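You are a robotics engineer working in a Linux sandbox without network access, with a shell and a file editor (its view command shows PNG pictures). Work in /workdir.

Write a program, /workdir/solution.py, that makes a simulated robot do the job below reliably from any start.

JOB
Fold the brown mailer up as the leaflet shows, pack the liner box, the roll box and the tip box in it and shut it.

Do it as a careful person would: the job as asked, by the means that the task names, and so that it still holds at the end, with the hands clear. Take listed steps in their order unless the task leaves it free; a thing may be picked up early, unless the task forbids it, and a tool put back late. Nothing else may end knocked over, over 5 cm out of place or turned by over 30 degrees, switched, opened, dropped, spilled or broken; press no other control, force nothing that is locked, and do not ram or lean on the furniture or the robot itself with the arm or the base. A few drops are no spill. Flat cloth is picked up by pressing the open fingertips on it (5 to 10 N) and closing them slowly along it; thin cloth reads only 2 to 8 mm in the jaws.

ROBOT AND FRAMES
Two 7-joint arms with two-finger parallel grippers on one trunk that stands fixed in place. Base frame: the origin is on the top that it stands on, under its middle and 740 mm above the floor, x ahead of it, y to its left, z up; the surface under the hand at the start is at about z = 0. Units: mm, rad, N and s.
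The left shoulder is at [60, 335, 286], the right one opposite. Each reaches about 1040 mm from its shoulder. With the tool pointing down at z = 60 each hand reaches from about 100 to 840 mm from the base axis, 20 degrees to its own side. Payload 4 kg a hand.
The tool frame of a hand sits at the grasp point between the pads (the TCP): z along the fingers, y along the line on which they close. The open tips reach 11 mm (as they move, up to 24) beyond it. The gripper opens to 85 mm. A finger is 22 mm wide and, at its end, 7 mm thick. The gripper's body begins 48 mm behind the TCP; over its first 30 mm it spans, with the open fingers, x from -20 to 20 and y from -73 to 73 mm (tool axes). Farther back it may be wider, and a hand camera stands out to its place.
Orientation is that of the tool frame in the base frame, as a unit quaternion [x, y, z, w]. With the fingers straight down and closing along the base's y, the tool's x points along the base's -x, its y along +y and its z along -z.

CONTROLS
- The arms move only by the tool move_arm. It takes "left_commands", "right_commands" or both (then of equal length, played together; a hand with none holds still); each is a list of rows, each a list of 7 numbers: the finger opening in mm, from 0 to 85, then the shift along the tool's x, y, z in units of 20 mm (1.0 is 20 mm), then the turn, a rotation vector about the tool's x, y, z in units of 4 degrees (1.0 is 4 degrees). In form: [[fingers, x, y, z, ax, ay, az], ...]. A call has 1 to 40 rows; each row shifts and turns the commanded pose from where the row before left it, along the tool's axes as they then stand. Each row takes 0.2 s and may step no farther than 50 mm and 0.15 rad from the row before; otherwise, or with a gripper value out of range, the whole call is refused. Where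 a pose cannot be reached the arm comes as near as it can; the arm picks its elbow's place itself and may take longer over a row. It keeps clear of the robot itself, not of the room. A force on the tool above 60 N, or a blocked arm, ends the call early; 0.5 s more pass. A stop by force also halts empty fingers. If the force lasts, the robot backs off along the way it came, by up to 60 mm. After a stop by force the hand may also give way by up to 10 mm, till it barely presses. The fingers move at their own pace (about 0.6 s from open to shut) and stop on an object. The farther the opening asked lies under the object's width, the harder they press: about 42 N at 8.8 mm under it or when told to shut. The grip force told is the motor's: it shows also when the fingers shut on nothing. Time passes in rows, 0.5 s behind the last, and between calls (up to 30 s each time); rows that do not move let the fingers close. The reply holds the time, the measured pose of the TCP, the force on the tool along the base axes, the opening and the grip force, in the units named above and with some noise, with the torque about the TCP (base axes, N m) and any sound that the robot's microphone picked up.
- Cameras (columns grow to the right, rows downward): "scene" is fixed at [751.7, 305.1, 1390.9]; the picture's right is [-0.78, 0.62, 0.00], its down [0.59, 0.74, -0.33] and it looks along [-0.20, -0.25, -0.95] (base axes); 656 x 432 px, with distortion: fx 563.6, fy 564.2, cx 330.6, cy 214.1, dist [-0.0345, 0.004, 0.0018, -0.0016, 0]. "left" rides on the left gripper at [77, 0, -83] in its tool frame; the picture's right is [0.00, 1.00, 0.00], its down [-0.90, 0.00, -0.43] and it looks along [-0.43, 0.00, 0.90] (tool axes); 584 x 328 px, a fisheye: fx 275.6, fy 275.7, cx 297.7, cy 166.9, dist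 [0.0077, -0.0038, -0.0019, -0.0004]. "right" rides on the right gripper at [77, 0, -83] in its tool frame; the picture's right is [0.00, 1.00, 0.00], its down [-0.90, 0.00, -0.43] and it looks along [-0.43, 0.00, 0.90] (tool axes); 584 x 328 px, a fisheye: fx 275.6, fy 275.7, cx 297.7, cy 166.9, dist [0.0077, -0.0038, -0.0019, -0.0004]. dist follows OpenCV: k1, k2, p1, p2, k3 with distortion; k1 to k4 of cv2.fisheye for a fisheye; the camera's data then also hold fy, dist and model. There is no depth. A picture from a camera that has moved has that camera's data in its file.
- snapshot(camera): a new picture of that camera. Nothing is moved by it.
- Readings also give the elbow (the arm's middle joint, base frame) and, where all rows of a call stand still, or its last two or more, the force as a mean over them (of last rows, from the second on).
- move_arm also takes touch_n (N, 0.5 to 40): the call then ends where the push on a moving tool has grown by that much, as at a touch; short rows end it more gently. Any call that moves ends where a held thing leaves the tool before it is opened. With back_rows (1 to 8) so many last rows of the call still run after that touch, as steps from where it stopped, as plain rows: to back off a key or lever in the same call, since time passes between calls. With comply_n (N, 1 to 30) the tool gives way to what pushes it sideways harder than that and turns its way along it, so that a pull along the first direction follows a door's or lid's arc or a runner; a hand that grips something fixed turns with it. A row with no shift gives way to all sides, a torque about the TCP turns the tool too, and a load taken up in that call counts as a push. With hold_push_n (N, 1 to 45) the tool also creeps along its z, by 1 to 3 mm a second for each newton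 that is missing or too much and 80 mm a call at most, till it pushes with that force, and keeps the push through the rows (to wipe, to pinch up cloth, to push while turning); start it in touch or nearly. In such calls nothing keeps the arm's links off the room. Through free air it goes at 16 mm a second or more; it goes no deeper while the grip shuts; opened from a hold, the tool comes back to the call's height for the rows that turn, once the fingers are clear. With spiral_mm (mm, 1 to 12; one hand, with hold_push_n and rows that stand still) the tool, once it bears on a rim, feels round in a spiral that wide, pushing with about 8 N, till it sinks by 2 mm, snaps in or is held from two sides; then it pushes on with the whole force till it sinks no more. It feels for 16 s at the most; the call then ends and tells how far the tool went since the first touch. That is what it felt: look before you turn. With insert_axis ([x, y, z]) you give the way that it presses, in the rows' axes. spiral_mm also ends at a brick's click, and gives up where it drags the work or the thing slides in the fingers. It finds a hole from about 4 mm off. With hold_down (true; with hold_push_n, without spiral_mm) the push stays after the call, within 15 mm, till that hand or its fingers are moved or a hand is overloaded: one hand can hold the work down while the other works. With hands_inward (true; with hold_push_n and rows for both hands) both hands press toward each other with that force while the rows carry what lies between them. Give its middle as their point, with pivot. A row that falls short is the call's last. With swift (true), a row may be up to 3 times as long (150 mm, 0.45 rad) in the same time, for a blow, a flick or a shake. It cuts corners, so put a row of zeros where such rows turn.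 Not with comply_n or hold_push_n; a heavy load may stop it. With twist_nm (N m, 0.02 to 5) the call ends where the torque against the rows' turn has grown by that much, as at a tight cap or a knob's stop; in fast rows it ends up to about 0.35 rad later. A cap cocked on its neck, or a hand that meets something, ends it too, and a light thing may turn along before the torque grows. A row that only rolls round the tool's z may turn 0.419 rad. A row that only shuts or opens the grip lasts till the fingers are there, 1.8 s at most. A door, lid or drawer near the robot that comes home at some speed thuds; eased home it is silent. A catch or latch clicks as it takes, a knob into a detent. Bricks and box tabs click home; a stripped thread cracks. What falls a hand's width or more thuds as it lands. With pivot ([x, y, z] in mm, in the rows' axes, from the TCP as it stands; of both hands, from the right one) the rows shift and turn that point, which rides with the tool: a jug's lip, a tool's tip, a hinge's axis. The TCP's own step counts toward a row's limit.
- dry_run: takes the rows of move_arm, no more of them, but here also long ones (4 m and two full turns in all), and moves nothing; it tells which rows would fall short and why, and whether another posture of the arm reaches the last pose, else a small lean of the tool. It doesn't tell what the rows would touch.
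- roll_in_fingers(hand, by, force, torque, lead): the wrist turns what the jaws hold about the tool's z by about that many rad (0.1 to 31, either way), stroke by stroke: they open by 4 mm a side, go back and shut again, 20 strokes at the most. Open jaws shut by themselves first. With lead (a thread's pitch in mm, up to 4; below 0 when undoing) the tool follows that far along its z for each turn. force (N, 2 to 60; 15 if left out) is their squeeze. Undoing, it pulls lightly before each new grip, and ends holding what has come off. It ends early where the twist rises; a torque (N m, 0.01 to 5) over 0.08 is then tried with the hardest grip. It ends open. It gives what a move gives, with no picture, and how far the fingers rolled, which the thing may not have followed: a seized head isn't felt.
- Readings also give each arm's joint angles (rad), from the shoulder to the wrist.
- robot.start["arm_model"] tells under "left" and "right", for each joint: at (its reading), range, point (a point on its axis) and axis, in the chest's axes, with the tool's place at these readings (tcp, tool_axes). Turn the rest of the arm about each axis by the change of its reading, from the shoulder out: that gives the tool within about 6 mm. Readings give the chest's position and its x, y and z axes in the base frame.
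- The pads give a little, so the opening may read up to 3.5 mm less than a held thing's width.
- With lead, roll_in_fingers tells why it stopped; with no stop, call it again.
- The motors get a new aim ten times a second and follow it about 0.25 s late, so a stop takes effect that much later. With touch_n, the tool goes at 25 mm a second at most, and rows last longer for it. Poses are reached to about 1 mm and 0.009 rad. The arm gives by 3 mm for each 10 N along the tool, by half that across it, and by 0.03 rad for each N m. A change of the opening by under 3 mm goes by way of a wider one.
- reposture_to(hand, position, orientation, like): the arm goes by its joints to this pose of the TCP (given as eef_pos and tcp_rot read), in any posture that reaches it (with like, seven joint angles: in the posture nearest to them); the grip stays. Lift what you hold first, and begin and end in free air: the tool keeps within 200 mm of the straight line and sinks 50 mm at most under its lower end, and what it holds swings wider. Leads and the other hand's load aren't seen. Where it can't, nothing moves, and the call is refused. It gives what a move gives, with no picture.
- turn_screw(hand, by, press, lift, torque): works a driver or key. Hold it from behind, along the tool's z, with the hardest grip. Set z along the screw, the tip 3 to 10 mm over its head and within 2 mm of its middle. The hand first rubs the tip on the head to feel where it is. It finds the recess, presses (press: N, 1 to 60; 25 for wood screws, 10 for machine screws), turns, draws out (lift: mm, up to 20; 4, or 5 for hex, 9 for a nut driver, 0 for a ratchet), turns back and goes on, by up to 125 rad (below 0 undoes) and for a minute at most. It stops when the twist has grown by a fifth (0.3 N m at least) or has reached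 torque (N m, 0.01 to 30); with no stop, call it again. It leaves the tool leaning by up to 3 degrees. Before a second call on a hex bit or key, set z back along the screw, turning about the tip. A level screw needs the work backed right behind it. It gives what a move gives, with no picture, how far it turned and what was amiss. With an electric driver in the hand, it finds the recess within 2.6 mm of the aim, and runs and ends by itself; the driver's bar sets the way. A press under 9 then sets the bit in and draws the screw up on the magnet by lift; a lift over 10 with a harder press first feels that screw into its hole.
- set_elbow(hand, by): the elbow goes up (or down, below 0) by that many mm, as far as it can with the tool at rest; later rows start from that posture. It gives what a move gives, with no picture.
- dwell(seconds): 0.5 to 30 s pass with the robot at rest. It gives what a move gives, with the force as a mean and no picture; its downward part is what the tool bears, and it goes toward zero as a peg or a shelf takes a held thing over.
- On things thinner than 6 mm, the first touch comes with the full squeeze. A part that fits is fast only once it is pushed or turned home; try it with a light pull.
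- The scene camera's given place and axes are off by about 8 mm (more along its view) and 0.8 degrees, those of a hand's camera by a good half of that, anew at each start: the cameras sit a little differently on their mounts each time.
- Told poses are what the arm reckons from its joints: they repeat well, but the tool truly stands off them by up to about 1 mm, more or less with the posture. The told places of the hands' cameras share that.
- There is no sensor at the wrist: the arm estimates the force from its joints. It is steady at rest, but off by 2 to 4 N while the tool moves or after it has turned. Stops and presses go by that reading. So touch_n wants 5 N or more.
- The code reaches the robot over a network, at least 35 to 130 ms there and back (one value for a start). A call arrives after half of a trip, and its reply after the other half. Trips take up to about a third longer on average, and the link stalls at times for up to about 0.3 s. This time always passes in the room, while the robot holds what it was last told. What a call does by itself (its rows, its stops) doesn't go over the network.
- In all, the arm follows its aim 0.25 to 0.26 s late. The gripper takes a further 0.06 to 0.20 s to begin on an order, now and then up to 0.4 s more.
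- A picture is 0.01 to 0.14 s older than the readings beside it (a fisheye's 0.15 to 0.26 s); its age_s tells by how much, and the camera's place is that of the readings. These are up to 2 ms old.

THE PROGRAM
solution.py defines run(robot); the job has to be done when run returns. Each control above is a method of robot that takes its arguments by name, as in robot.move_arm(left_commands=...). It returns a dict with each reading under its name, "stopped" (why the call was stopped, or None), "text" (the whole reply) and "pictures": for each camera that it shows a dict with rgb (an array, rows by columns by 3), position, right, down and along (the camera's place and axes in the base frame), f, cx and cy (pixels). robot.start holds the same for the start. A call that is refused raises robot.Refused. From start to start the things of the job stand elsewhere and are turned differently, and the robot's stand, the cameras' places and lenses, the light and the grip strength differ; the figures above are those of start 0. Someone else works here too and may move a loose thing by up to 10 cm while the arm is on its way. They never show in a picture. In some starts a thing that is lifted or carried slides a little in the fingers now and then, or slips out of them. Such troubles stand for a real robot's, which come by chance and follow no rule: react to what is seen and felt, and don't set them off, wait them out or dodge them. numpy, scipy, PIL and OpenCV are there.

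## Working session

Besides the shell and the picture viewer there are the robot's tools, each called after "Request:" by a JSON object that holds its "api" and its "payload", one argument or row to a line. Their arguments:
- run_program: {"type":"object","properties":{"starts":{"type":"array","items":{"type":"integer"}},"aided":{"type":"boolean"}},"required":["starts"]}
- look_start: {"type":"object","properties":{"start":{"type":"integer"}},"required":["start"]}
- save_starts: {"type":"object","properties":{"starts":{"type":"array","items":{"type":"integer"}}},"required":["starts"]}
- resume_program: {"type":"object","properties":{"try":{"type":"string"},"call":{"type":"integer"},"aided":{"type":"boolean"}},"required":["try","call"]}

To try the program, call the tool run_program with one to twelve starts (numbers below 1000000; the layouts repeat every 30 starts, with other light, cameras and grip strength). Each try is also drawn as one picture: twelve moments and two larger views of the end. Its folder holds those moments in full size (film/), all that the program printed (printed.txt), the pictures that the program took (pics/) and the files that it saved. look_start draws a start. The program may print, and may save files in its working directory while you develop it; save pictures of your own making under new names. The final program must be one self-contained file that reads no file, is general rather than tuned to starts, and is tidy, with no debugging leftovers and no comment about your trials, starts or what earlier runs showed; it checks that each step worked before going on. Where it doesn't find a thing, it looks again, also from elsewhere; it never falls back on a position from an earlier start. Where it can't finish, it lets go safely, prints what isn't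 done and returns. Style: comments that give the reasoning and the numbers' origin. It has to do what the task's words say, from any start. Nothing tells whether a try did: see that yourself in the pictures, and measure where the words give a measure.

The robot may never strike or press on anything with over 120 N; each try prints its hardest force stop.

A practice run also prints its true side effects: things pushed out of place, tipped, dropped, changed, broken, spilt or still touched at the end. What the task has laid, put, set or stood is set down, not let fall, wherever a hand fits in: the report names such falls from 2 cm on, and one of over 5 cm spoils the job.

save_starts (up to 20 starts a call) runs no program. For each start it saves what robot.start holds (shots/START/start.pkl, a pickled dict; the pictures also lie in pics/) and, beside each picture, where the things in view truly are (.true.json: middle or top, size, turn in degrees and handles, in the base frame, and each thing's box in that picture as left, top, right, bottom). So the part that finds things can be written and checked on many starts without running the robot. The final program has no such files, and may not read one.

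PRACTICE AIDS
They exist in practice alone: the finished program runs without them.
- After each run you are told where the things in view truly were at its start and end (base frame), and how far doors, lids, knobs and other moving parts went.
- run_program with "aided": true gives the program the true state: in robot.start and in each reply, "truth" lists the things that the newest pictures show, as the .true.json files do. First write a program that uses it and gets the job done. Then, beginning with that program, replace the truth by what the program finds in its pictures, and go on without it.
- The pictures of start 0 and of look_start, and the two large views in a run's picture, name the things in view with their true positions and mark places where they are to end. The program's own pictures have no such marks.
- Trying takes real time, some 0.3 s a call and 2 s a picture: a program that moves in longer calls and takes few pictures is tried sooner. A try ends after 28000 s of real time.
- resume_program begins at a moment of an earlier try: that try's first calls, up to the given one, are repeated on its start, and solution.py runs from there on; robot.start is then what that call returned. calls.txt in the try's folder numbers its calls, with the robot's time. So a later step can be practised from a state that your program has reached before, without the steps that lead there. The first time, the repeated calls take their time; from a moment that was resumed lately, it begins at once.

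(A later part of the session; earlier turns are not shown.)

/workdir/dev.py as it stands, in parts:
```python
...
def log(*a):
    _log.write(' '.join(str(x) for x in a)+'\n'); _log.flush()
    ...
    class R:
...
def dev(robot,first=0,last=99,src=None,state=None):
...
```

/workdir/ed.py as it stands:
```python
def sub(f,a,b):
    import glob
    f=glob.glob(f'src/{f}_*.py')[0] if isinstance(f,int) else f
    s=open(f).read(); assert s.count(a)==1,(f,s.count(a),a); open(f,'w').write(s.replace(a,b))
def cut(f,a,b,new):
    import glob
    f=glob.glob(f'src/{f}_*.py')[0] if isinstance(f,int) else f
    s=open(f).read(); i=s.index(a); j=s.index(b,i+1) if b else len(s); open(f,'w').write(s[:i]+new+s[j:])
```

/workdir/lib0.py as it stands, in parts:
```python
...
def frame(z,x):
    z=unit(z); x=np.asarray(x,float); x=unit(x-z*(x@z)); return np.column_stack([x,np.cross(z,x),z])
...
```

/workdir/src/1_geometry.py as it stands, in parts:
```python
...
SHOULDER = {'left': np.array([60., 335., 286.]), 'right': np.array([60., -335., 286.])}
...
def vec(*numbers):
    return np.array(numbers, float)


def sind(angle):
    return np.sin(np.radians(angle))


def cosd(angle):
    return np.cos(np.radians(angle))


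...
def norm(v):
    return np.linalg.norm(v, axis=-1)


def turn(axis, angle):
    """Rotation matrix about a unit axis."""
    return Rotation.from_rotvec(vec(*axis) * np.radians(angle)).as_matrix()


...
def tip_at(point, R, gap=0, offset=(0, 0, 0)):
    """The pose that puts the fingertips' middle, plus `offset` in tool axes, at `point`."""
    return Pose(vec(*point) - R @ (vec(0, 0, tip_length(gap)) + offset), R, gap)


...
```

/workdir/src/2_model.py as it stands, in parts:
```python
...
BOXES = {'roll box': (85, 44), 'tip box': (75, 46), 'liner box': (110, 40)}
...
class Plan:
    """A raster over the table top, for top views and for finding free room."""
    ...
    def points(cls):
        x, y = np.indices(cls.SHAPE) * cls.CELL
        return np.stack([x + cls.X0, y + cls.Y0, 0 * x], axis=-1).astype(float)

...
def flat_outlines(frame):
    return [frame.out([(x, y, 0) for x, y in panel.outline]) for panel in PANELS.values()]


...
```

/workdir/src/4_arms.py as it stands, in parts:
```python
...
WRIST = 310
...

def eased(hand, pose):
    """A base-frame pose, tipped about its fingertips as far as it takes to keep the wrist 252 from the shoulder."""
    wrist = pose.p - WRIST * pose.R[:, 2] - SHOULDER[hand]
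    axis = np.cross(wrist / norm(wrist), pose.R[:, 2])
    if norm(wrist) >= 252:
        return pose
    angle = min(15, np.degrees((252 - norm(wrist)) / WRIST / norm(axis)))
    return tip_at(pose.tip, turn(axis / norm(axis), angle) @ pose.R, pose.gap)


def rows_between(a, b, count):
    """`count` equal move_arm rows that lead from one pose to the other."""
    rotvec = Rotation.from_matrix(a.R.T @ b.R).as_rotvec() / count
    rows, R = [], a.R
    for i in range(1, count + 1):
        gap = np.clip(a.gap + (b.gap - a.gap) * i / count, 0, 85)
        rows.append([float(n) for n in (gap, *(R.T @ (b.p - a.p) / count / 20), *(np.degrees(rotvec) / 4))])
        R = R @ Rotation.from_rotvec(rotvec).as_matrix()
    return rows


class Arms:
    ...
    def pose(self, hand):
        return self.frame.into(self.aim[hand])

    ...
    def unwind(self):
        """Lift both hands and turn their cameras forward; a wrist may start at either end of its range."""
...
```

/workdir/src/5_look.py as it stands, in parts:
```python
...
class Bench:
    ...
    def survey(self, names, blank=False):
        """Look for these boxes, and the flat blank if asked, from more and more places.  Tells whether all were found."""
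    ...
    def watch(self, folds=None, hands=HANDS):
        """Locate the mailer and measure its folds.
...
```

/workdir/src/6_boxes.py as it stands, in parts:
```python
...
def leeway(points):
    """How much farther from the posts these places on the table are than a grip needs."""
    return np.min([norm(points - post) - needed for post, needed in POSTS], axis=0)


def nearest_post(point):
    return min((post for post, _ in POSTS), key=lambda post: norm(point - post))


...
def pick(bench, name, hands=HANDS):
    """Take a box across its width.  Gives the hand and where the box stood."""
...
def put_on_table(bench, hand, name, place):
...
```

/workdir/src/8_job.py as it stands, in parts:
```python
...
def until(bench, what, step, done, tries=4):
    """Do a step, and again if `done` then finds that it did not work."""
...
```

Request:
{"api": "run_program", "payload": {
  "starts": [25,50,10],
  "aided": true
}}

```text
start 25: the program ran to its end; ended at 168 s after 54 calls; force stops 0; side effects: none; picture: runs/056_start25/film.png
truly, at the start (base frame, mm): brown mailer middle [437.0, -50.0, 2.0], turned 103.0 degrees; liner box middle [135.0, 132.0, 8.0], turned 178.0 degrees; brown mailer inside top [433.0, -51.0, 3.0], turned 103.0 degrees; roll box middle [188.0, 348.0, 8.0], turned -142.0 degrees; tip box middle [738.0, -267.0, 8.0], turned -22.0 degrees; brown mailer left outer wall middle [467.0, -181.0, 2.0], turned to -0.0 degrees (shut 90.0, open 0.0); brown mailer left back ear middle [374.0, -190.0, 2.0], turned to 0.0 degrees (shut 90.0, open 0.0); brown mailer left wall top middle [476.0, -219.0, 2.0], turned to 0.0 degrees (shut 90.0, open 0.0); brown mailer left inner wall middle [485.0, -256.0, 2.0], turned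 to 0.0 degrees (shut 90.0, open 0.0); brown mailer back wall middle [345.0, -72.0, 2.0], turned to -0.0 degrees (shut 90.0, open 0.0); brown mailer left front ear middle [555.0, -147.0, 2.0], turned to -0.0 degrees (shut 90.0, open 0.0); brown mailer left lid wing middle [280.0, -204.0, 2.0], turned to 0.0 degrees (shut 90.0, open 0.0); brown mailer right inner wall middle [388.0, 155.0, 2.0], turned to 0.0 degrees (shut 90.0, open 0.0); brown mailer front wall middle [528.0, -29.0, 2.0], turned to 0.0 degrees (shut 90.0, open 0.0); brown mailer right wall top middle [397.0, 118.0, 2.0], turned to 0.0 degrees (shut 90.0, open 0.0); brown mailer lid middle [254.0, -93.0, 2.0], turned to -0.0 degrees (shut 90.0, open 0.0)
truly, at the end (base frame, mm): brown mailer middle [437.0, -50.0, 2.0], turned 103.0 degrees; liner box middle [135.0, 132.0, 8.0], turned 178.0 degrees; brown mailer inside top [433.0, -51.0, 3.0], turned 103.0 degrees; roll box middle [212.0, 256.0, 8.0], turned -147.0 degrees; tip box middle [738.0, -267.0, 8.0], turned -22.0 degrees; brown mailer right inner wall middle [388.0, 155.0, 2.0], turned to 0.0 degrees (shut 90.0, open 0.0); brown mailer left back ear middle [374.0, -190.0, 2.0], turned to 0.0 degrees (shut 90.0, open 0.0); brown mailer back wall middle [345.0, -72.0, 2.0], turned to -0.0 degrees (shut 90.0, open 0.0); brown mailer right wall top middle [397.0, 118.0, 2.0], turned to 0.0 degrees (shut 90.0, open 0.0); brown mailer left lid wing middle [280.0, -204.0, 2.0], turned to 0.0 degrees (shut 90.0, open 0.0); brown mailer lid middle [254.0, -93.0, 2.0], turned to -0.0 degrees (shut 90.0, open 0.0); brown mailer right back ear middle [318.0, 47.0, 2.0], turned to 0.0 degrees (shut 90.0, open 0.0); brown mailer right outer wall middle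 [406.0, 80.0, 2.0], turned to -0.0 degrees (shut 90.0, open 0.0); brown mailer left outer wall middle [467.0, -181.0, 2.0], turned to -0.0 degrees (shut 90.0, open 0.0); brown mailer right lid wing middle [228.0, 18.0, 2.0], turned to 0.0 degrees (shut 90.0, open 0.0); brown mailer tuck flap middle [167.0, -113.0, 2.0], turned to -0.0 degrees (shut 90.0, open 0.0)
truly, parts that move: brown mailer left outer wall turns from 90 (shut) to 0 (open) degrees: -0 at the start, -0 to -0 on the way, -0 at the end; brown mailer left back ear turns from 90 (shut) to 0 (open) degrees: 0 at the start, 0 to 0 on the way, 0 at the end; brown mailer left wall top turns from 90 (shut) to 0 (open) degrees: 0 at the start, 0 to 0 on the way, 0 at the end; brown mailer left inner wall turns from 90 (shut) to 0 (open) degrees: 0 at the start, 0 to 0 on the way, 0 at the end; brown mailer back wall turns from 90 (shut) to 0 (open) degrees: -0 at the start, -0 to -0 on the way, -0 at the end; brown mailer left front ear turns from 90 (shut) to 0 (open) degrees: -0 at the start, -0 to -0 on the way, -0 at the end; brown mailer left lid wing turns from 90 (shut) to 0 (open) degrees: 0 at the start, 0 to 0 on the way, 0 at the end; brown mailer right inner wall turns from 90 (shut) to 0 (open) degrees: 0 at the start, 0 to 0 on the way, 0 at the end

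start 50: the program ran to its end; ended at 217 s after 77 calls; force stops 0; side effects: none; picture: runs/056_start50/film.png
truly, at the start (base frame, mm): brown mailer middle [318.0, -115.0, 2.0], turned -114.0 degrees; liner box middle [179.0, 309.0, 8.0], turned -124.0 degrees; brown mailer inside top [321.0, -117.0, 3.0], turned -114.0 degrees; roll box middle [246.0, 234.0, 8.0], turned 46.0 degrees; tip box middle [611.0, -369.0, 8.0], turned 38.0 degrees; brown mailer left inner wall middle [403.0, 78.0, 2.0], turned to 0.0 degrees (shut 90.0, open 0.0); brown mailer left wall top middle [388.0, 43.0, 2.0], turned to 0.0 degrees (shut 90.0, open 0.0); brown mailer left outer wall middle [372.0, 7.0, 2.0], turned to -0.0 degrees (shut 90.0, open 0.0); brown mailer right lid wing middle [443.0, -295.0, 2.0], turned to 0.0 degrees (shut 90.0, open 0.0); brown mailer left back ear middle [452.0, -42.0, 2.0], turned to 0.0 degrees (shut 90.0, open 0.0); brown mailer lid middle [489.0, -191.0, 2.0], turned to -0.0 degrees (shut 90.0, open 0.0); brown mailer tuck flap middle [571.0, -227.0, 2.0], turned to -0.0 degrees (shut 90.0, open 0.0); brown mailer right back ear middle [354.0, -264.0, 2.0], turned to 0.0 degrees (shut 90.0, open 0.0); brown mailer left front ear middle [282.0, 34.0, 2.0], turned to -0.0 degrees (shut 90.0, open 0.0); brown mailer back wall middle [404.0, -154.0, 2.0], turned to -0.0 degrees (shut 90.0, open 0.0); brown mailer left lid wing middle [535.0, -87.0, 2.0], turned to 0.0 degrees (shut 90.0, open 0.0)
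truly, at the end (base frame, mm): brown mailer middle [318.0, -115.0, 2.0], turned -114.0 degrees; liner box middle [186.0, 89.0, 8.0], turned -124.0 degrees; brown mailer inside top [321.0, -117.0, 3.0], turned -114.0 degrees; roll box middle [246.0, 234.0, 8.0], turned 46.0 degrees; tip box middle [611.0, -369.0, 8.0], turned 38.0 degrees; brown mailer back wall middle [404.0, -154.0, 2.0], turned to -0.0 degrees (shut 90.0, open 0.0); brown mailer left inner wall middle [403.0, 78.0, 2.0], turned to 0.0 degrees (shut 90.0, open 0.0); brown mailer front wall middle [232.0, -77.0, 2.0], turned to 0.0 degrees (shut 90.0, open 0.0); brown mailer left front ear middle [282.0, 34.0, 2.0], turned to -0.0 degrees (shut 90.0, open 0.0); brown mailer left wall top middle [388.0, 43.0, 2.0], turned to 0.0 degrees (shut 90.0, open 0.0); brown mailer right outer wall middle [263.0, -238.0, 2.0], turned to -0.0 degrees (shut 90.0, open 0.0); brown mailer right back ear middle [354.0, -264.0, 2.0], turned to 0.0 degrees (shut 90.0, open 0.0); brown mailer left outer wall middle [372.0, 7.0, 2.0], turned to -0.0 degrees (shut 90.0, open 0.0); brown mailer right front ear middle [183.0, -188.0, 2.0], turned to -0.0 degrees (shut 90.0, open 0.0); brown mailer right wall top middle [248.0, -273.0, 2.0], turned to 0.0 degrees (shut 90.0, open 0.0); brown mailer left back ear middle [452.0, -42.0, 2.0], turned to 0.0 degrees (shut 90.0, open 0.0)
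truly, parts that move: brown mailer left inner wall turns from 90 (shut) to 0 (open) degrees: 0 at the start, 0 to 0 on the way, 0 at the end; brown mailer left wall top turns from 90 (shut) to 0 (open) degrees: 0 at the start, 0 to 0 on the way, 0 at the end; brown mailer left outer wall turns from 90 (shut) to 0 (open) degrees: -0 at the start, -0 to -0 on the way, -0 at the end; brown mailer right lid wing turns from 90 (shut) to 0 (open) degrees: 0 at the start, 0 to 0 on the way, 0 at the end; brown mailer left back ear turns from 90 (shut) to 0 (open) degrees: 0 at the start, 0 to 0 on the way, 0 at the end; brown mailer lid turns from 90 (shut) to 0 (open) degrees: -0 at the start, -0 to -0 on the way, -0 at the end; brown mailer tuck flap turns from 90 (shut) to 0 (open) degrees: -0 at the start, -0 to -0 on the way, -0 at the end; brown mailer right back ear turns from 90 (shut) to 0 (open) degrees: 0 at the start, 0 to 0 on the way, 0 at the end

start 10: the program ran to its end; ended at 97 s after 35 calls; force stops 0; side effects: none; picture: runs/056_start10/film.png
truly, at the start (base frame, mm): brown mailer middle [465.0, -42.0, 2.0], turned 44.0 degrees; liner box middle [71.0, 118.0, 8.0], turned 22.0 degrees; brown mailer inside top [462.0, -39.0, 3.0], turned 44.0 degrees; roll box middle [192.0, 316.0, 8.0], turned 73.0 degrees; tip box middle [633.0, -209.0, 8.0], turned -43.0 degrees; brown mailer left front ear middle [441.0, -193.0, 2.0], turned to -0.0 degrees (shut 90.0, open 0.0); brown mailer right lid wing middle [417.0, 172.0, 2.0], turned to 0.0 degrees (shut 90.0, open 0.0); brown mailer front wall middle [530.0, -110.0, 2.0], turned to 0.0 degrees (shut 90.0, open 0.0); brown mailer right back ear middle [488.0, 109.0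, 2.0], turned to 0.0 degrees (shut 90.0, open 0.0); brown mailer left outer wall middle [368.0, -135.0, 2.0], turned to -0.0 degrees (shut 90.0, open 0.0); brown mailer left wall top middle [340.0, -161.0, 2.0], turned to 0.0 degrees (shut 90.0, open 0.0); brown mailer left inner wall middle [312.0, -188.0, 2.0], turned to 0.0 degrees (shut 90.0, open 0.0); leaflet middle [484.0, -512.0, 133.0], turned 143.0 degrees; brown mailer right inner wall middle [617.0, 104.0, 2.0], turned to -0.0 degrees (shut 90.0, open 0.0); brown mailer right wall top middle [589.0, 78.0, 2.0], turned to -0.0 degrees (shut 90.0, open 0.0); brown mailer right outer wall middle [561.0, 51.0, 2.0], turned to -0.0 degrees (shut 90.0, open 0.0)
truly, at the end (base frame, mm): brown mailer middle [465.0, -42.0, 2.0], turned 44.0 degrees; liner box middle [71.0, 118.0, 8.0], turned 22.0 degrees; brown mailer inside top [462.0, -39.0, 3.0], turned 44.0 degrees; roll box middle [191.0, 317.0, 8.0], turned 73.0 degrees; tip box middle [633.0, -209.0, 8.0], turned -43.0 degrees; brown mailer tuck flap middle [273.0, 158.0, 2.0], turned to -0.0 degrees (shut 90.0, open 0.0); brown mailer lid middle [335.0, 94.0, 2.0], turned to -0.0 degrees (shut 90.0, open 0.0); brown mailer right lid wing middle [417.0, 172.0, 2.0], turned to 0.0 degrees (shut 90.0, open 0.0); brown mailer left lid wing middle [253.0, 15.0, 2.0], turned to 0.0 degrees (shut 90.0, open 0.0)
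truly, parts that move: brown mailer left front ear turns from 90 (shut) to 0 (open) degrees: -0 at the start, -0 to -0 on the way, -0 at the end; brown mailer right lid wing turns from 90 (shut) to 0 (open) degrees: 0 at the start, 0 to 0 on the way, 0 at the end; brown mailer front wall turns from 90 (shut) to 0 (open) degrees: 0 at the start, 0 to 0 on the way, 0 at the end; brown mailer right back ear turns from 90 (shut) to 0 (open) degrees: 0 at the start, 0 to 0 on the way, 0 at the end; brown mailer left outer wall turns from 90 (shut) to 0 (open) degrees: -0 at the start, -0 to -0 on the way, -0 at the end; brown mailer left wall top turns from 90 (shut) to 0 (open) degrees: 0 at the start, 0 to 0 on the way, 0 at the end; brown mailer left inner wall turns from 90 (shut) to 0 (open) degrees: 0 at the start, 0 to 0 on the way, 0 at the end; brown mailer right inner wall turns from 90 (shut) to 0 (open) degrees: -0 at the start, -0 to -0 on the way, -0 at the end
```

```bash
cd /workdir && for s in 25 50 10; do echo == $s; cut -c1-250 runs/056_start$s/log.txt | grep -v "look_from | M[^T]*$" | grep -v "^#.*swing"; done
```

```text
== 25
=== 0 test after call 0 wall 0
#1 L[420 186 306] F[ 1  0 -2] R[ 425 -177  305] F[-5 -6 -2] unwind |   
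#2 L[420 186 305] F[ 1  0 -1] R[ 425 -177  305] F[-5 -6 -2] look_from |   
#3 L[325 140 290] F[0 0 0] R[ 324 -140  290] F[-6 -5 -2] look_from |   
#8 L[325 140 290] F[-1  2  0] R[ 325 -140  290] F[-1 -3  1] look_from |   
#9 L[480 140 290] F[0 2 0] R[ 481 -141  290] F[-2 -1  0] look_from |   
#14 L[480 140 290] F[ 1  1 -1] R[ 480 -140  290] F[-5 -6 -1] look_from |   
#15 L[259 140 290] F[ 0 -1 -2] R[ 260 -140  290] F[-6 -7 -2] look_from |   
FIT 0.98 at [437.7 -51.1] 103.3 true-est M[1 0 y-0] 
FIT 0.98 at [437.3 -51.1] 103.3 true-est M[1 0 y-0] 
NEAREST roll box [186.7 350.3   0. ] 38.25321848219756 -4.368978485577543
DRAW roll box [186.7 350.3   0. ] 38.25321848219756
#28 L[400 402 330] F[ 0  0 -1] step_aside | M[1 0 y-0]  
#29 L[146 650 330] F[ 1 -1  0] step_aside | M[1 0 y-0]  
#32 R[211 255 115] F[-5 -5 -1] approach | M[1 0 y-0]  
#33 R[203 363  28] F[-4 -6 -1] draw_out | M[1 0 y-0]  
#34 R[204 364  17] F[-1  0  0] draw_out | M[1 0 y-0]  
#35 R[226 270  17] F[-2  4  2] draw_out | M[1 0 y-0]  
#36 R[210 254 114] F[ 0  0 -2] draw_out | M[1 0 y-0]  
DRAWN [210. 255.   0.] [210.0, 257.0, 8.0] -147.0
#38 R[210 255 114] F[-1 -1 -2] g70 approach | M[1 0 y-0]  
hover_over roll box ('right', np.float64(32.56490401292027)) [211.5 255.3] 33 err [ 1.5 -1.7] -0
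#40 R[211 255  26] F[-2 -1 -1] g70 pick | M[1 0 y-0]  
#41 R[211 254   8] F[ 0  0 -1] g70 pick | M[1 0 y-0]  
#42 R[211 255   4] F[-1  0  2] g44 pick | M[1 0 y-0]  
#43 R[211 254  33] F[ 0  2 -3] g44 pick | M[1 0 y-0]  
PICKED right [211.5 255.3   0. ] 32.564904012920266
#44 R[212 254  41] F[ 3  0 -1] g44 put_on_table | M[1 0 y-0]  
#45 R[211 254  16] F[-2 -1 -2] g44 set_down | M[1 0 y-0]  
#46 R[211 255   4] F[ 0  0 -2] g44 set_down | M[1 0 y-0]  
#47 R[211 255   7] F[0 0 0] g58 set_down | M[1 0 y-0]  
#48 R[211 255 121] F[ 0  0 -2] g58 put_on_table | M[1 0 y-0]  
FIT 0.96 at [437.8 -51.3] 103.3 true-est M[1 0 y-0] 
END call 54 wall 333 {}
== 50
=== 0 test after call 0 wall 0
#1 L[447 104 306] F[-3 -5 -2] R[ 468 -275  306] F[ 1 -9  6] unwind |   
#2 L[447 104 306] F[-3 -5 -2] R[ 468 -275  306] F[ 1 -9  6] look_from |   
#3 L[325 140 290] F[-2 -5 -1] R[ 325 -140  290] F[ 0 -9  5] look_from |   
#8 L[325 140 290] F[1 1 0] R[ 325 -140  290] F[0 1 0] look_from |   
#9 L[480 140 290] F[2 1 0] R[ 480 -140  290] F[-1 -1  0] look_from |   
#14 L[480 140 290] F[-2 -4 -2] R[ 480 -140  290] F[-1 -9  6] look_from |   
#15 L[260 140 289] F[-2 -4 -2] R[ 260 -140  289] F[ 0 -8  5] look_from |   
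FIT 0.98 at [ 317.2 -114.7] -114.1 true-est M[-0 1 y0] 
NEAREST liner box [179.8 311.6   0. ] 56.877615390116034 -9.895844172515083
#20 L[400 402 330] F[-1 -4 -2] !l sw68 step_aside | M[-0 1 y0]  
#21 L[146 650 330] F[-2 -4 -1] !l sw69 step_aside | M[-0 1 y0]  
#22 R[179 312 115] F[ 0 -7  6] g66 !r sw50 step | M[-0 1 y0]  
#23 R[179 312  31] F[-1 -8  6] g66 !r sw71 step | M[-0 1 y0]  
DRAW liner box [179.8 311.6   0. ] 56.877615390116034
#25 R[134 180 114] F[-1 -8  6] !r sw66 approach | M[-0 1 y0]  
#26 R[197 339  27] F[-1 -9  5] !r sw80 draw_out | M[-0 1 y0]  
#27 R[198 339  17] F[ 0 -1  2] !r sw80 draw_out | M[-0 1 y0]  
#28 R[152 209  17] F[0 1 3] !r sw74 draw_out | M[-0 1 y0]  
#29 R[135 181 116] F[1 1 0] !r sw63 draw_out | M[-0 1 y0]  
DRAWN [135. 180.   0.] [133.0, 179.0, 8.0] -124.0
#31 R[134 180 115] F[1 1 0] g66 !r sw66 approach | M[-0 1 y0]  
hover_over liner box ('right', np.float64(55.940961071663)) [132.  178.5] 56 err [-1.  -0.5] -0
#33 R[131 179  31] F[0 1 1] g66 !r sw65 pick | M[-0 1 y0]  
#34 R[131 180  13] F[0 0 0] g66 !r sw64 pick | M[-0 1 y0]  
#35 R[131 180   8] F[ 0  0 -1] g40 !r sw64 pick | M[-0 1 y0]  
#36 R[131 180  39] F[ 0  0 -2] g40 !r sw65 pick | M[-0 1 y0]  
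PICKED right [132.  178.5   0. ] 55.940961071663004
#37 R[147 151  40] F[-1 -1 -2] g34 !r sw65 put_on_table | M[-0 1 y0]  TEXT stopped in row 9 (right hand): the held thing left the tool; the commanded pose is now the measured one
test: the box slipped out of the fingers
#38 R[149 151  52] F[-1 -1 -2] !r sw65 recover | M[-0 1 y0]  
#39 R[149 151 130] F[1 0 0] !r sw65 recover | M[-0 1 y0]  
#58 L[400 402 330] F[-3 -4 -2] !l sw67 step_aside | M[-0 1 y0]  
#59 L[145 650 330] F[-2 -4 -2] !l sw70 step_aside | M[-0 1 y0]  
#61 R[187  91 115] F[-1  0 -1] g66 approach | M[-0 1 y0]  
hover_over liner box ('right', np.float64(55.546618082822064)) [185.   89.3] 56 err [-1.  -0.7] -0
#63 R[185  89  31] F[-1  0 -1] g66 pick | M[-0 1 y0]  
#64 R[185  90  14] F[0 0 0] g66 pick | M[-0 1 y0]  
#65 R[185  89   8] F[0 0 0] g40 pick | M[-0 1 y0]  
#66 R[186  89  38] F[ 1  0 -1] g40 pick | M[-0 1 y0]  
PICKED right [185.   89.3   0. ] 55.54661808282206
#67 R[185  89  41] F[1 0 1] g40 put_on_table | M[-0 1 y0]  
#68 R[185  89  23] F[-1  0 -1] g40 set_down | M[-0 1 y0]  
#69 R[186  89   8] F[0 0 1] g40 set_down | M[-0 1 y0]  
#70 R[186  89  11] F[0 0 1] g54 set_down | M[-0 1 y0]  
#71 R[186  89 125] F[ 1  0 -1] g54 put_on_table | M[-0 1 y0]  
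FIT 0.98 at [ 317.2 -114.4] -114.2 true-est M[0 1 y0] 
END call 77 wall 415 {}
== 10
=== 0 test after call 0 wall 0
#1 L[485 247 306] F[-2  0 -2] R[ 490 -235  305] F[-3 -2  4] unwind |   
#2 L[485 247 306] F[-2  0 -1] R[ 490 -235  305] F[-3 -2  5] look_from |   
#3 L[325 140 290] F[-1  1 -4] R[ 325 -140  290] F[-3 -1  5] look_from |   
#8 L[325 140 290] F[ 0  1 -1] R[ 325 -140  290] F[-1 -1  0] look_from |   
#9 L[480 140 290] F[0 1 0] R[ 480 -141  290] F[-1 -1  0] look_from |   
#14 L[480 140 290] F[-3  1 -2] R[ 480 -140  290] F[-3 -3  5] look_from |   
#15 L[260 140 290] F[-4  1 -4] R[ 260 -140  290] F[-2 -1  4] look_from |   
FIT 0.97 at [464.5 -41.2] 43.6 true-est M[-0 -1 y0] 
NEAREST roll box [191.2 319.1   0. ] 73.43174667744847 0.1575593621168423
#20 L[400 402 330] F[-3  2 -2] !l sw68 step_aside | M[-0 -1 y0]  
#21 L[145 650 330] F[-1  0 -2] !l sw70 step_aside | M[-0 -1 y0]  
#24 R[190 319 114] F[-2 -2  3] g70 approach | M[-0 -1 y0]  
hover_over roll box ('right', np.float64(72.64322318236106)) [190.8 316.1] 73 err [-1.2  0.1] -0
#26 R[190 315  27] F[-2 -2  4] g70 pick | M[-0 -1 y0]  
#27 R[190 316   9] F[-2  0  1] g70 pick | M[-0 -1 y0]  
#28 R[191 316   4] F[-1  1  1] g44 pick | M[-0 -1 y0]  
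#29 R[190 315  34] F[ 0  0 -3] g44 pick | M[-0 -1 y0]  
PICKED right [190.8 316.1   0. ] 72.64322318236106
#30 R[190 316  40] F[ 0  0 -2] g44 put_on_table | M[-0 -1 y0]  
#31 R[190 316  18] F[ 0 -1 -1] g44 set_down | M[-0 -1 y0]  
#32 R[191 316   4] F[ 0  1 -3] g44 set_down | M[-0 -1 y0]  
#33 R[191 316   7] F[ 0  0 -2] g58 set_down | M[-0 -1 y0]  
#34 R[191 316 121] F[-1  0  0] g58 put_on_table | M[-0 -1 y0]  
#35 L[145 650 330] F[-1  1 -1] R[191 315 284] F[ 0  1 -1] g58 !l sw69 !r sw62 q4=0.07 q6=1.99 look_from | M[-0 -1 y0]  TEXT right hand out of reach, approached as far as the arm can: row 5 (row 5: joint 4 at its end (1 is at the shoulder); short by 1
ABORT Trouble('a pose was out of reach') 
```

```bash
cd /workdir && python - <<'EOF'
exec(open('/workdir/ed.py').read())
cut(4,'def eased(hand, pose):','def rows_between','''def eased(hand, pose):
    """A base-frame pose, tipped about its fingertips as far as it takes to keep the wrist 252 to 726 from the shoulder."""
    wrist = pose.p - WRIST * pose.R[:, 2] - SHOULDER[hand]
    missing = np.clip(norm(wrist), 252, 726) - norm(wrist)
    if not missing:
        return pose
    axis = np.cross(wrist / norm(wrist), pose.R[:, 2])
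    angle = np.clip(np.degrees(missing / WRIST / norm(axis)), -25, 15)
    return tip_at(pose.tip, turn(axis / norm(axis), angle) @ pose.R, pose.gap)


''')
EOF
cat > stub.py <<'EOF'

def _test(bench):
    global room_for
    mailer=bench.mailer; arms=bench.arms
    bench.arms.unwind()
    bench.survey(BOXES, blank=True)
    bench.footholds = [shoulder + 45 * vec(cosd(a), sind(a), 0) for shoulder in SHOULDER.values() for a in range(0, 360, 45)]
    bench.footholds += [vec(-40, 0, 0), *flat_outlines(mailer.frame)[0], *(frame.origin for frame in bench.boxes.values())]
    name=min(BOXES,key=lambda n:leeway(bench.boxes[n].origin))
    o=bench.boxes[name].origin; post=nearest_post(o)
    log('NEAREST',name,o,bench.boxes[name].yaw,leeway(o))
    G=post+(o-post)/norm(o-post)*(85 if name=='roll box' else 100)
    if norm(o[:2]-(188,348))<8: G=vec(132,340,0)
    real=room_for
    room_for=lambda *a: norm(Plan.points()-G)<3.6
    try: draw_out(bench,name)
    except GiveUp as e: log('GU',e)
    room_for=real; bench.boxes.pop(name,None)
    ok=[]
    def step(attempt):
        hand,place=pick(bench,name)
        log('PICKED',hand,place.origin,place.yaw)
        put_on_table(bench,hand,name,place); ok.append(1)
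    until(bench,'test',step,lambda:bool(ok))
    bench.watch()
_do=draw_out
def draw_out(bench,name):
    log('DRAW',name,bench.boxes[name].origin,bench.boxes[name].yaw); _do(bench,name); log('DRAWN',bench.boxes[name].origin,_T[name]['centre'],_T[name]['yaw'])
STEPS=(('test',_test),)
def run(robot): dev(robot)
EOF
./mk stub.py
```

```text
(no output)
```

Request:
{"api": "run_program", "payload": {
  "starts": [25,10,6,9],
  "aided": true
}}

```text
start 25: the program ran to its end; ended at 329 s after 107 calls; force stops 0; side effects: none; picture: runs/057_start25/film.png
truly, at the start (base frame, mm): brown mailer middle [437.0, -50.0, 2.0], turned 103.0 degrees; liner box middle [135.0, 132.0, 8.0], turned 178.0 degrees; brown mailer inside top [433.0, -51.0, 3.0], turned 103.0 degrees; roll box middle [188.0, 348.0, 8.0], turned -142.0 degrees; tip box middle [738.0, -267.0, 8.0], turned -22.0 degrees; brown mailer left outer wall middle [467.0, -181.0, 2.0], turned to -0.0 degrees (shut 90.0, open 0.0); brown mailer left back ear middle [374.0, -190.0, 2.0], turned to 0.0 degrees (shut 90.0, open 0.0); brown mailer left wall top middle [476.0, -219.0, 2.0], turned to 0.0 degrees (shut 90.0, open 0.0); brown mailer left inner wall middle [485.0, -256.0, 2.0], turned to 0.0 degrees (shut 90.0, open 0.0); brown mailer back wall middle [345.0, -72.0, 2.0], turned to -0.0 degrees (shut 90.0, open 0.0); brown mailer left front ear middle [555.0, -147.0, 2.0], turned to -0.0 degrees (shut 90.0, open 0.0); brown mailer left lid wing middle [280.0, -204.0, 2.0], turned to 0.0 degrees (shut 90.0, open 0.0); brown mailer right inner wall middle [388.0, 155.0, 2.0], turned to 0.0 degrees (shut 90.0, open 0.0); brown mailer front wall middle [528.0, -29.0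, 2.0], turned to 0.0 degrees (shut 90.0, open 0.0); brown mailer right wall top middle [397.0, 118.0, 2.0], turned to 0.0 degrees (shut 90.0, open 0.0); brown mailer lid middle [254.0, -93.0, 2.0], turned to -0.0 degrees (shut 90.0, open 0.0)
truly, at the end (base frame, mm): brown mailer middle [437.0, -50.0, 2.0], turned 103.0 degrees; liner box middle [135.0, 132.0, 8.0], turned 178.0 degrees; brown mailer inside top [433.0, -51.0, 3.0], turned 103.0 degrees; roll box middle [210.0, 265.0, 8.0], turned -149.0 degrees; tip box middle [738.0, -267.0, 8.0], turned -22.0 degrees; brown mailer right inner wall middle [388.0, 155.0, 2.0], turned to 0.0 degrees (shut 90.0, open 0.0); brown mailer left back ear middle [374.0, -190.0, 2.0], turned to 0.0 degrees (shut 90.0, open 0.0); brown mailer back wall middle [345.0, -72.0, 2.0], turned to -0.0 degrees (shut 90.0, open 0.0); brown mailer right wall top middle [397.0, 118.0, 2.0], turned to 0.0 degrees (shut 90.0, open 0.0); brown mailer left lid wing middle [280.0, -204.0, 2.0], turned to 0.0 degrees (shut 90.0, open 0.0); brown mailer lid middle [254.0, -93.0, 2.0], turned to -0.0 degrees (shut 90.0, open 0.0); brown mailer right back ear middle [318.0, 47.0, 2.0], turned to 0.0 degrees (shut 90.0, open 0.0); brown mailer right outer wall middle [406.0, 80.0, 2.0], turned to -0.0 degrees (shut 90.0, open 0.0); brown mailer left outer wall middle [467.0, -181.0, 2.0], turned to -0.0 degrees (shut 90.0, open 0.0); brown mailer right lid wing middle [228.0, 18.0, 2.0], turned to 0.0 degrees (shut 90.0, open 0.0); brown mailer tuck flap middle [167.0, -113.0, 2.0], turned to -0.0 degrees (shut 90.0, open 0.0)
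truly, parts that move: brown mailer left outer wall turns from 90 (shut) to 0 (open) degrees: -0 at the start, -0 to -0 on the way, -0 at the end; brown mailer left back ear turns from 90 (shut) to 0 (open) degrees: 0 at the start, 0 to 0 on the way, 0 at the end; brown mailer left wall top turns from 90 (shut) to 0 (open) degrees: 0 at the start, 0 to 0 on the way, 0 at the end; brown mailer left inner wall turns from 90 (shut) to 0 (open) degrees: 0 at the start, 0 to 0 on the way, 0 at the end; brown mailer back wall turns from 90 (shut) to 0 (open) degrees: -0 at the start, -0 to -0 on the way, -0 at the end; brown mailer left front ear turns from 90 (shut) to 0 (open) degrees: -0 at the start, -0 to -0 on the way, -0 at the end; brown mailer left lid wing turns from 90 (shut) to 0 (open) degrees: 0 at the start, 0 to 0 on the way, 0 at the end; brown mailer right inner wall turns from 90 (shut) to 0 (open) degrees: 0 at the start, 0 to 0 on the way, 0 at the end

start 10: the program ran to its end; ended at 280 s after 89 calls; force stops 0; side effects: none; picture: runs/057_start10/film.png
truly, at the start (base frame, mm): brown mailer middle [465.0, -42.0, 2.0], turned 44.0 degrees; liner box middle [71.0, 118.0, 8.0], turned 22.0 degrees; brown mailer inside top [462.0, -39.0, 3.0], turned 44.0 degrees; roll box middle [192.0, 316.0, 8.0], turned 73.0 degrees; tip box middle [633.0, -209.0, 8.0], turned -43.0 degrees; brown mailer left front ear middle [441.0, -193.0, 2.0], turned to -0.0 degrees (shut 90.0, open 0.0); brown mailer right lid wing middle [417.0, 172.0, 2.0], turned to 0.0 degrees (shut 90.0, open 0.0); brown mailer front wall middle [530.0, -110.0, 2.0], turned to 0.0 degrees (shut 90.0, open 0.0); brown mailer right back ear middle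 [488.0, 109.0, 2.0], turned to 0.0 degrees (shut 90.0, open 0.0); brown mailer left outer wall middle [368.0, -135.0, 2.0], turned to -0.0 degrees (shut 90.0, open 0.0); brown mailer left wall top middle [340.0, -161.0, 2.0], turned to 0.0 degrees (shut 90.0, open 0.0); brown mailer left inner wall middle [312.0, -188.0, 2.0], turned to 0.0 degrees (shut 90.0, open 0.0); leaflet middle [484.0, -512.0, 133.0], turned 143.0 degrees; brown mailer right inner wall middle [617.0, 104.0, 2.0], turned to -0.0 degrees (shut 90.0, open 0.0); brown mailer right wall top middle [589.0, 78.0, 2.0], turned to -0.0 degrees (shut 90.0, open 0.0); brown mailer right outer wall middle [561.0, 51.0, 2.0], turned to -0.0 degrees (shut 90.0, open 0.0)
truly, at the end (base frame, mm): brown mailer middle [465.0, -42.0, 2.0], turned 44.0 degrees; liner box middle [71.0, 118.0, 8.0], turned 22.0 degrees; brown mailer inside top [462.0, -39.0, 3.0], turned 44.0 degrees; roll box middle [202.0, 247.0, 8.0], turned 69.0 degrees; tip box middle [633.0, -209.0, 8.0], turned -43.0 degrees; brown mailer left wall top middle [340.0, -161.0, 2.0], turned to 0.0 degrees (shut 90.0, open 0.0); brown mailer left outer wall middle [368.0, -135.0, 2.0], turned to -0.0 degrees (shut 90.0, open 0.0); brown mailer lid middle [335.0, 94.0, 2.0], turned to -0.0 degrees (shut 90.0, open 0.0); brown mailer left inner wall middle [312.0, -188.0, 2.0], turned to 0.0 degrees (shut 90.0, open 0.0); brown mailer tuck flap middle [273.0, 158.0, 2.0], turned to -0.0 degrees (shut 90.0, open 0.0); brown mailer left back ear middle [312.0, -59.0, 2.0], turned to 0.0 degrees (shut 90.0, open 0.0); brown mailer right lid wing middle [417.0, 172.0, 2.0], turned to 0.0 degrees (shut 90.0, open 0.0); brown mailer left front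 ear middle [441.0, -193.0, 2.0], turned to -0.0 degrees (shut 90.0, open 0.0); brown mailer back wall middle [399.0, 26.0, 2.0], turned to -0.0 degrees (shut 90.0, open 0.0); brown mailer left lid wing middle [253.0, 15.0, 2.0], turned to 0.0 degrees (shut 90.0, open 0.0); brown mailer right back ear middle [488.0, 109.0, 2.0], turned to 0.0 degrees (shut 90.0, open 0.0)
truly, parts that move: brown mailer left front ear turns from 90 (shut) to 0 (open) degrees: -0 at the start, -0 to -0 on the way, -0 at the end; brown mailer right lid wing turns from 90 (shut) to 0 (open) degrees: 0 at the start, 0 to 0 on the way, 0 at the end; brown mailer front wall turns from 90 (shut) to 0 (open) degrees: 0 at the start, 0 to 0 on the way, 0 at the end; brown mailer right back ear turns from 90 (shut) to 0 (open) degrees: 0 at the start, 0 to 0 on the way, 0 at the end; brown mailer left outer wall turns from 90 (shut) to 0 (open) degrees: -0 at the start, -0 to -0 on the way, -0 at the end; brown mailer left wall top turns from 90 (shut) to 0 (open) degrees: 0 at the start, 0 to 0 on the way, 0 at the end; brown mailer left inner wall turns from 90 (shut) to 0 (open) degrees: 0 at the start, 0 to 0 on the way, 0 at the end; brown mailer right inner wall turns from 90 (shut) to 0 (open) degrees: -0 at the start, -0 to -0 on the way, -0 at the end

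start 6: the program ran to its end; ended at 264 s after 85 calls; force stops 0; side effects: none; picture: runs/057_start6/film.png
truly, at the start (base frame, mm): brown mailer middle [414.0, -127.0, 2.0], turned 145.0 degrees; liner box middle [183.0, 171.0, 8.0], turned 65.0 degrees; brown mailer inside top [412.0, -130.0, 3.0], turned 145.0 degrees; roll box middle [110.0, -41.0, 8.0], turned -137.0 degrees; tip box middle [682.0, -257.0, 8.0], turned 100.0 degrees; brown mailer front wall middle [469.0, -50.0, 2.0], turned to 0.0 degrees (shut 90.0, open 0.0); brown mailer lid middle [305.0, -279.0, 2.0], turned to -0.0 degrees (shut 90.0, open 0.0); brown mailer left lid wing middle [398.0, -345.0, 2.0], turned to 0.0 degrees (shut 90.0, open 0.0); brown mailer right front ear middle [369.0, 20.0, 2.0], turned to -0.0 degrees (shut 90.0, open 0.0); brown mailer left front ear middle [567.0, -121.0, 2.0], turned to -0.0 degrees (shut 90.0, open 0.0); brown mailer back wall middle [359.0, -204.0, 2.0], turned to -0.0 degrees (shut 90.0, open 0.0); brown mailer left back ear middle [459.0, -273.0, 2.0], turned to 0.0 degrees (shut 90.0, open 0.0); brown mailer tuck flap middle [254.0, -352.0, 2.0], turned to -0.0 degrees (shut 90.0, open 0.0); brown mailer right lid wing middle [213.0, -213.0, 2.0], turned to 0.0 degrees (shut 90.0, open 0.0); brown mailer right back ear middle [261.0, -132.0, 2.0], turned to 0.0 degrees (shut 90.0, open 0.0); brown mailer left outer wall middle [523.0, -204.0, 2.0], turned to -0.0 degrees (shut 90.0, open 0.0)
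truly, at the end (base frame, mm): brown mailer middle [414.0, -127.0, 2.0], turned 145.0 degrees; liner box middle [183.0, 171.0, 8.0], turned 65.0 degrees; brown mailer inside top [412.0, -130.0, 3.0], turned 145.0 degrees; roll box middle [128.0, -82.0, 8.0], turned -135.0 degrees; tip box middle [682.0, -257.0, 8.0], turned 100.0 degrees; brown mailer right back ear middle [261.0, -132.0, 2.0], turned to 0.0 degrees (shut 90.0, open 0.0); brown mailer back wall middle [359.0, -204.0, 2.0], turned to -0.0 degrees (shut 90.0, open 0.0); brown mailer right outer wall middle [305.0, -49.0, 2.0], turned to -0.0 degrees (shut 90.0, open 0.0); brown mailer right wall top middle [273.0, -26.0, 2.0], turned to 0.0 degrees (shut 90.0, open 0.0); brown mailer right front ear middle [369.0, 20.0, 2.0], turned to -0.0 degrees (shut 90.0, open 0.0); brown mailer right lid wing middle [213.0, -213.0, 2.0], turned to 0.0 degrees (shut 90.0, open 0.0); brown mailer lid middle [305.0, -279.0, 2.0], turned to -0.0 degrees (shut 90.0, open 0.0); brown mailer right inner wall middle [242.0, -4.0, 2.0], turned to 0.0 degrees (shut 90.0, open 0.0); brown mailer front wall middle [469.0, -50.0, 2.0], turned to 0.0 degrees (shut 90.0, open 0.0); brown mailer left back ear middle [459.0, -273.0, 2.0], turned to 0.0 degrees (shut 90.0, open 0.0); brown mailer left outer wall middle [523.0, -204.0, 2.0], turned to -0.0 degrees (shut 90.0, open 0.0)
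truly, parts that move: brown mailer front wall turns from 90 (shut) to 0 (open) degrees: 0 at the start, 0 to 0 on the way, 0 at the end; brown mailer lid turns from 90 (shut) to 0 (open) degrees: -0 at the start, -0 to -0 on the way, -0 at the end; brown mailer left lid wing turns from 90 (shut) to 0 (open) degrees: 0 at the start, 0 to 0 on the way, 0 at the end; brown mailer right front ear turns from 90 (shut) to 0 (open) degrees: -0 at the start, -0 to -0 on the way, -0 at the end; brown mailer left front ear turns from 90 (shut) to 0 (open) degrees: -0 at the start, -0 to -0 on the way, -0 at the end; brown mailer back wall turns from 90 (shut) to 0 (open) degrees: -0 at the start, -0 to -0 on the way, -0 at the end; brown mailer left back ear turns from 90 (shut) to 0 (open) degrees: 0 at the start, 0 to 0 on the way, 0 at the end; brown mailer tuck flap turns from 90 (shut) to 0 (open) degrees: -0 at the start, -0 to -0 on the way, -0 at the end

start 9: the program ran to its end; ended at 331 s after 102 calls; force stops 0; side effects: none; picture: runs/057_start9/film.png
truly, at the start (base frame, mm): brown mailer middle [493.0, -22.0, 2.0], turned 90.0 degrees; liner box middle [203.0, 329.0, 8.0], turned 93.0 degrees; brown mailer inside top [489.0, -22.0, 3.0], turned 90.0 degrees; roll box middle [274.0, 229.0, 8.0], turned -147.0 degrees; tip box middle [685.0, -145.0, 8.0], turned -156.0 degrees; brown mailer right inner wall middle [492.0, 189.0, 2.0], turned to 0.0 degrees (shut 90.0, open 0.0); brown mailer left back ear middle [399.0, -143.0, 2.0], turned to 0.0 degrees (shut 90.0, open 0.0); brown mailer left outer wall middle [493.0, -156.0, 2.0], turned to -0.0 degrees (shut 90.0, open 0.0); brown mailer back wall middle [398.0, -22.0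, 2.0], turned to -0.0 degrees (shut 90.0, open 0.0); brown mailer left wall top middle [493.0, -195.0, 2.0], turned to 0.0 degrees (shut 90.0, open 0.0); brown mailer right wall top middle [493.0, 151.0, 2.0], turned to -0.0 degrees (shut 90.0, open 0.0); brown mailer left inner wall middle [493.0, -233.0, 2.0], turned to 0.0 degrees (shut 90.0, open 0.0); brown mailer left front ear middle [586.0, -143.0, 2.0], turned to -0.0 degrees (shut 90.0, open 0.0); brown mailer left lid wing middle [305.0, -135.0, 2.0], turned to 0.0 degrees (shut 90.0, open 0.0); brown mailer front wall middle [587.0, -22.0, 2.0], turned to 0.0 degrees (shut 90.0, open 0.0); brown mailer lid middle [305.0, -22.0, 2.0], turned to -0.0 degrees (shut 90.0, open 0.0)
truly, at the end (base frame, mm): brown mailer middle [493.0, -22.0, 2.0], turned 90.0 degrees; liner box middle [175.0, 210.0, 8.0], turned 93.0 degrees; brown mailer inside top [489.0, -22.0, 3.0], turned 90.0 degrees; roll box middle [274.0, 229.0, 8.0], turned -147.0 degrees; tip box middle [685.0, -145.0, 8.0], turned -156.0 degrees; brown mailer left lid wing middle [305.0, -135.0, 2.0], turned to 0.0 degrees (shut 90.0, open 0.0); brown mailer right lid wing middle [305.0, 92.0, 2.0], turned to 0.0 degrees (shut 90.0, open 0.0); brown mailer left back ear middle [399.0, -143.0, 2.0], turned to 0.0 degrees (shut 90.0, open 0.0); brown mailer right back ear middle [399.0, 100.0, 2.0], turned to 0.0 degrees (shut 90.0, open 0.0); brown mailer lid middle [305.0, -22.0, 2.0], turned to -0.0 degrees (shut 90.0, open 0.0); brown mailer back wall middle [398.0, -22.0, 2.0], turned to -0.0 degrees (shut 90.0, open 0.0); brown mailer tuck flap middle [216.0, -22.0, 2.0], turned to -0.0 degrees (shut 90.0, open 0.0); brown mailer left outer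 wall middle [493.0, -156.0, 2.0], turned to -0.0 degrees (shut 90.0, open 0.0); brown mailer right wall top middle [493.0, 151.0, 2.0], turned to -0.0 degrees (shut 90.0, open 0.0); brown mailer right outer wall middle [493.0, 112.0, 2.0], turned to -0.0 degrees (shut 90.0, open 0.0); brown mailer right inner wall middle [492.0, 189.0, 2.0], turned to 0.0 degrees (shut 90.0, open 0.0)
truly, parts that move: brown mailer right inner wall turns from 90 (shut) to 0 (open) degrees: 0 at the start, 0 to 0 on the way, 0 at the end; brown mailer left back ear turns from 90 (shut) to 0 (open) degrees: 0 at the start, 0 to 0 on the way, 0 at the end; brown mailer left outer wall turns from 90 (shut) to 0 (open) degrees: -0 at the start, -0 to -0 on the way, -0 at the end; brown mailer back wall turns from 90 (shut) to 0 (open) degrees: -0 at the start, -0 to -0 on the way, -0 at the end; brown mailer left wall top turns from 90 (shut) to 0 (open) degrees: 0 at the start, 0 to 0 on the way, 0 at the end; brown mailer right wall top turns from 90 (shut) to 0 (open) degrees: -0 at the start, -0 to -0 on the way, -0 at the end; brown mailer left inner wall turns from 90 (shut) to 0 (open) degrees: 0 at the start, 0 to 0 on the way, 0 at the end; brown mailer left front ear turns from 90 (shut) to 0 (open) degrees: -0 at the start, -0 to -0 on the way, -0 at the end
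```

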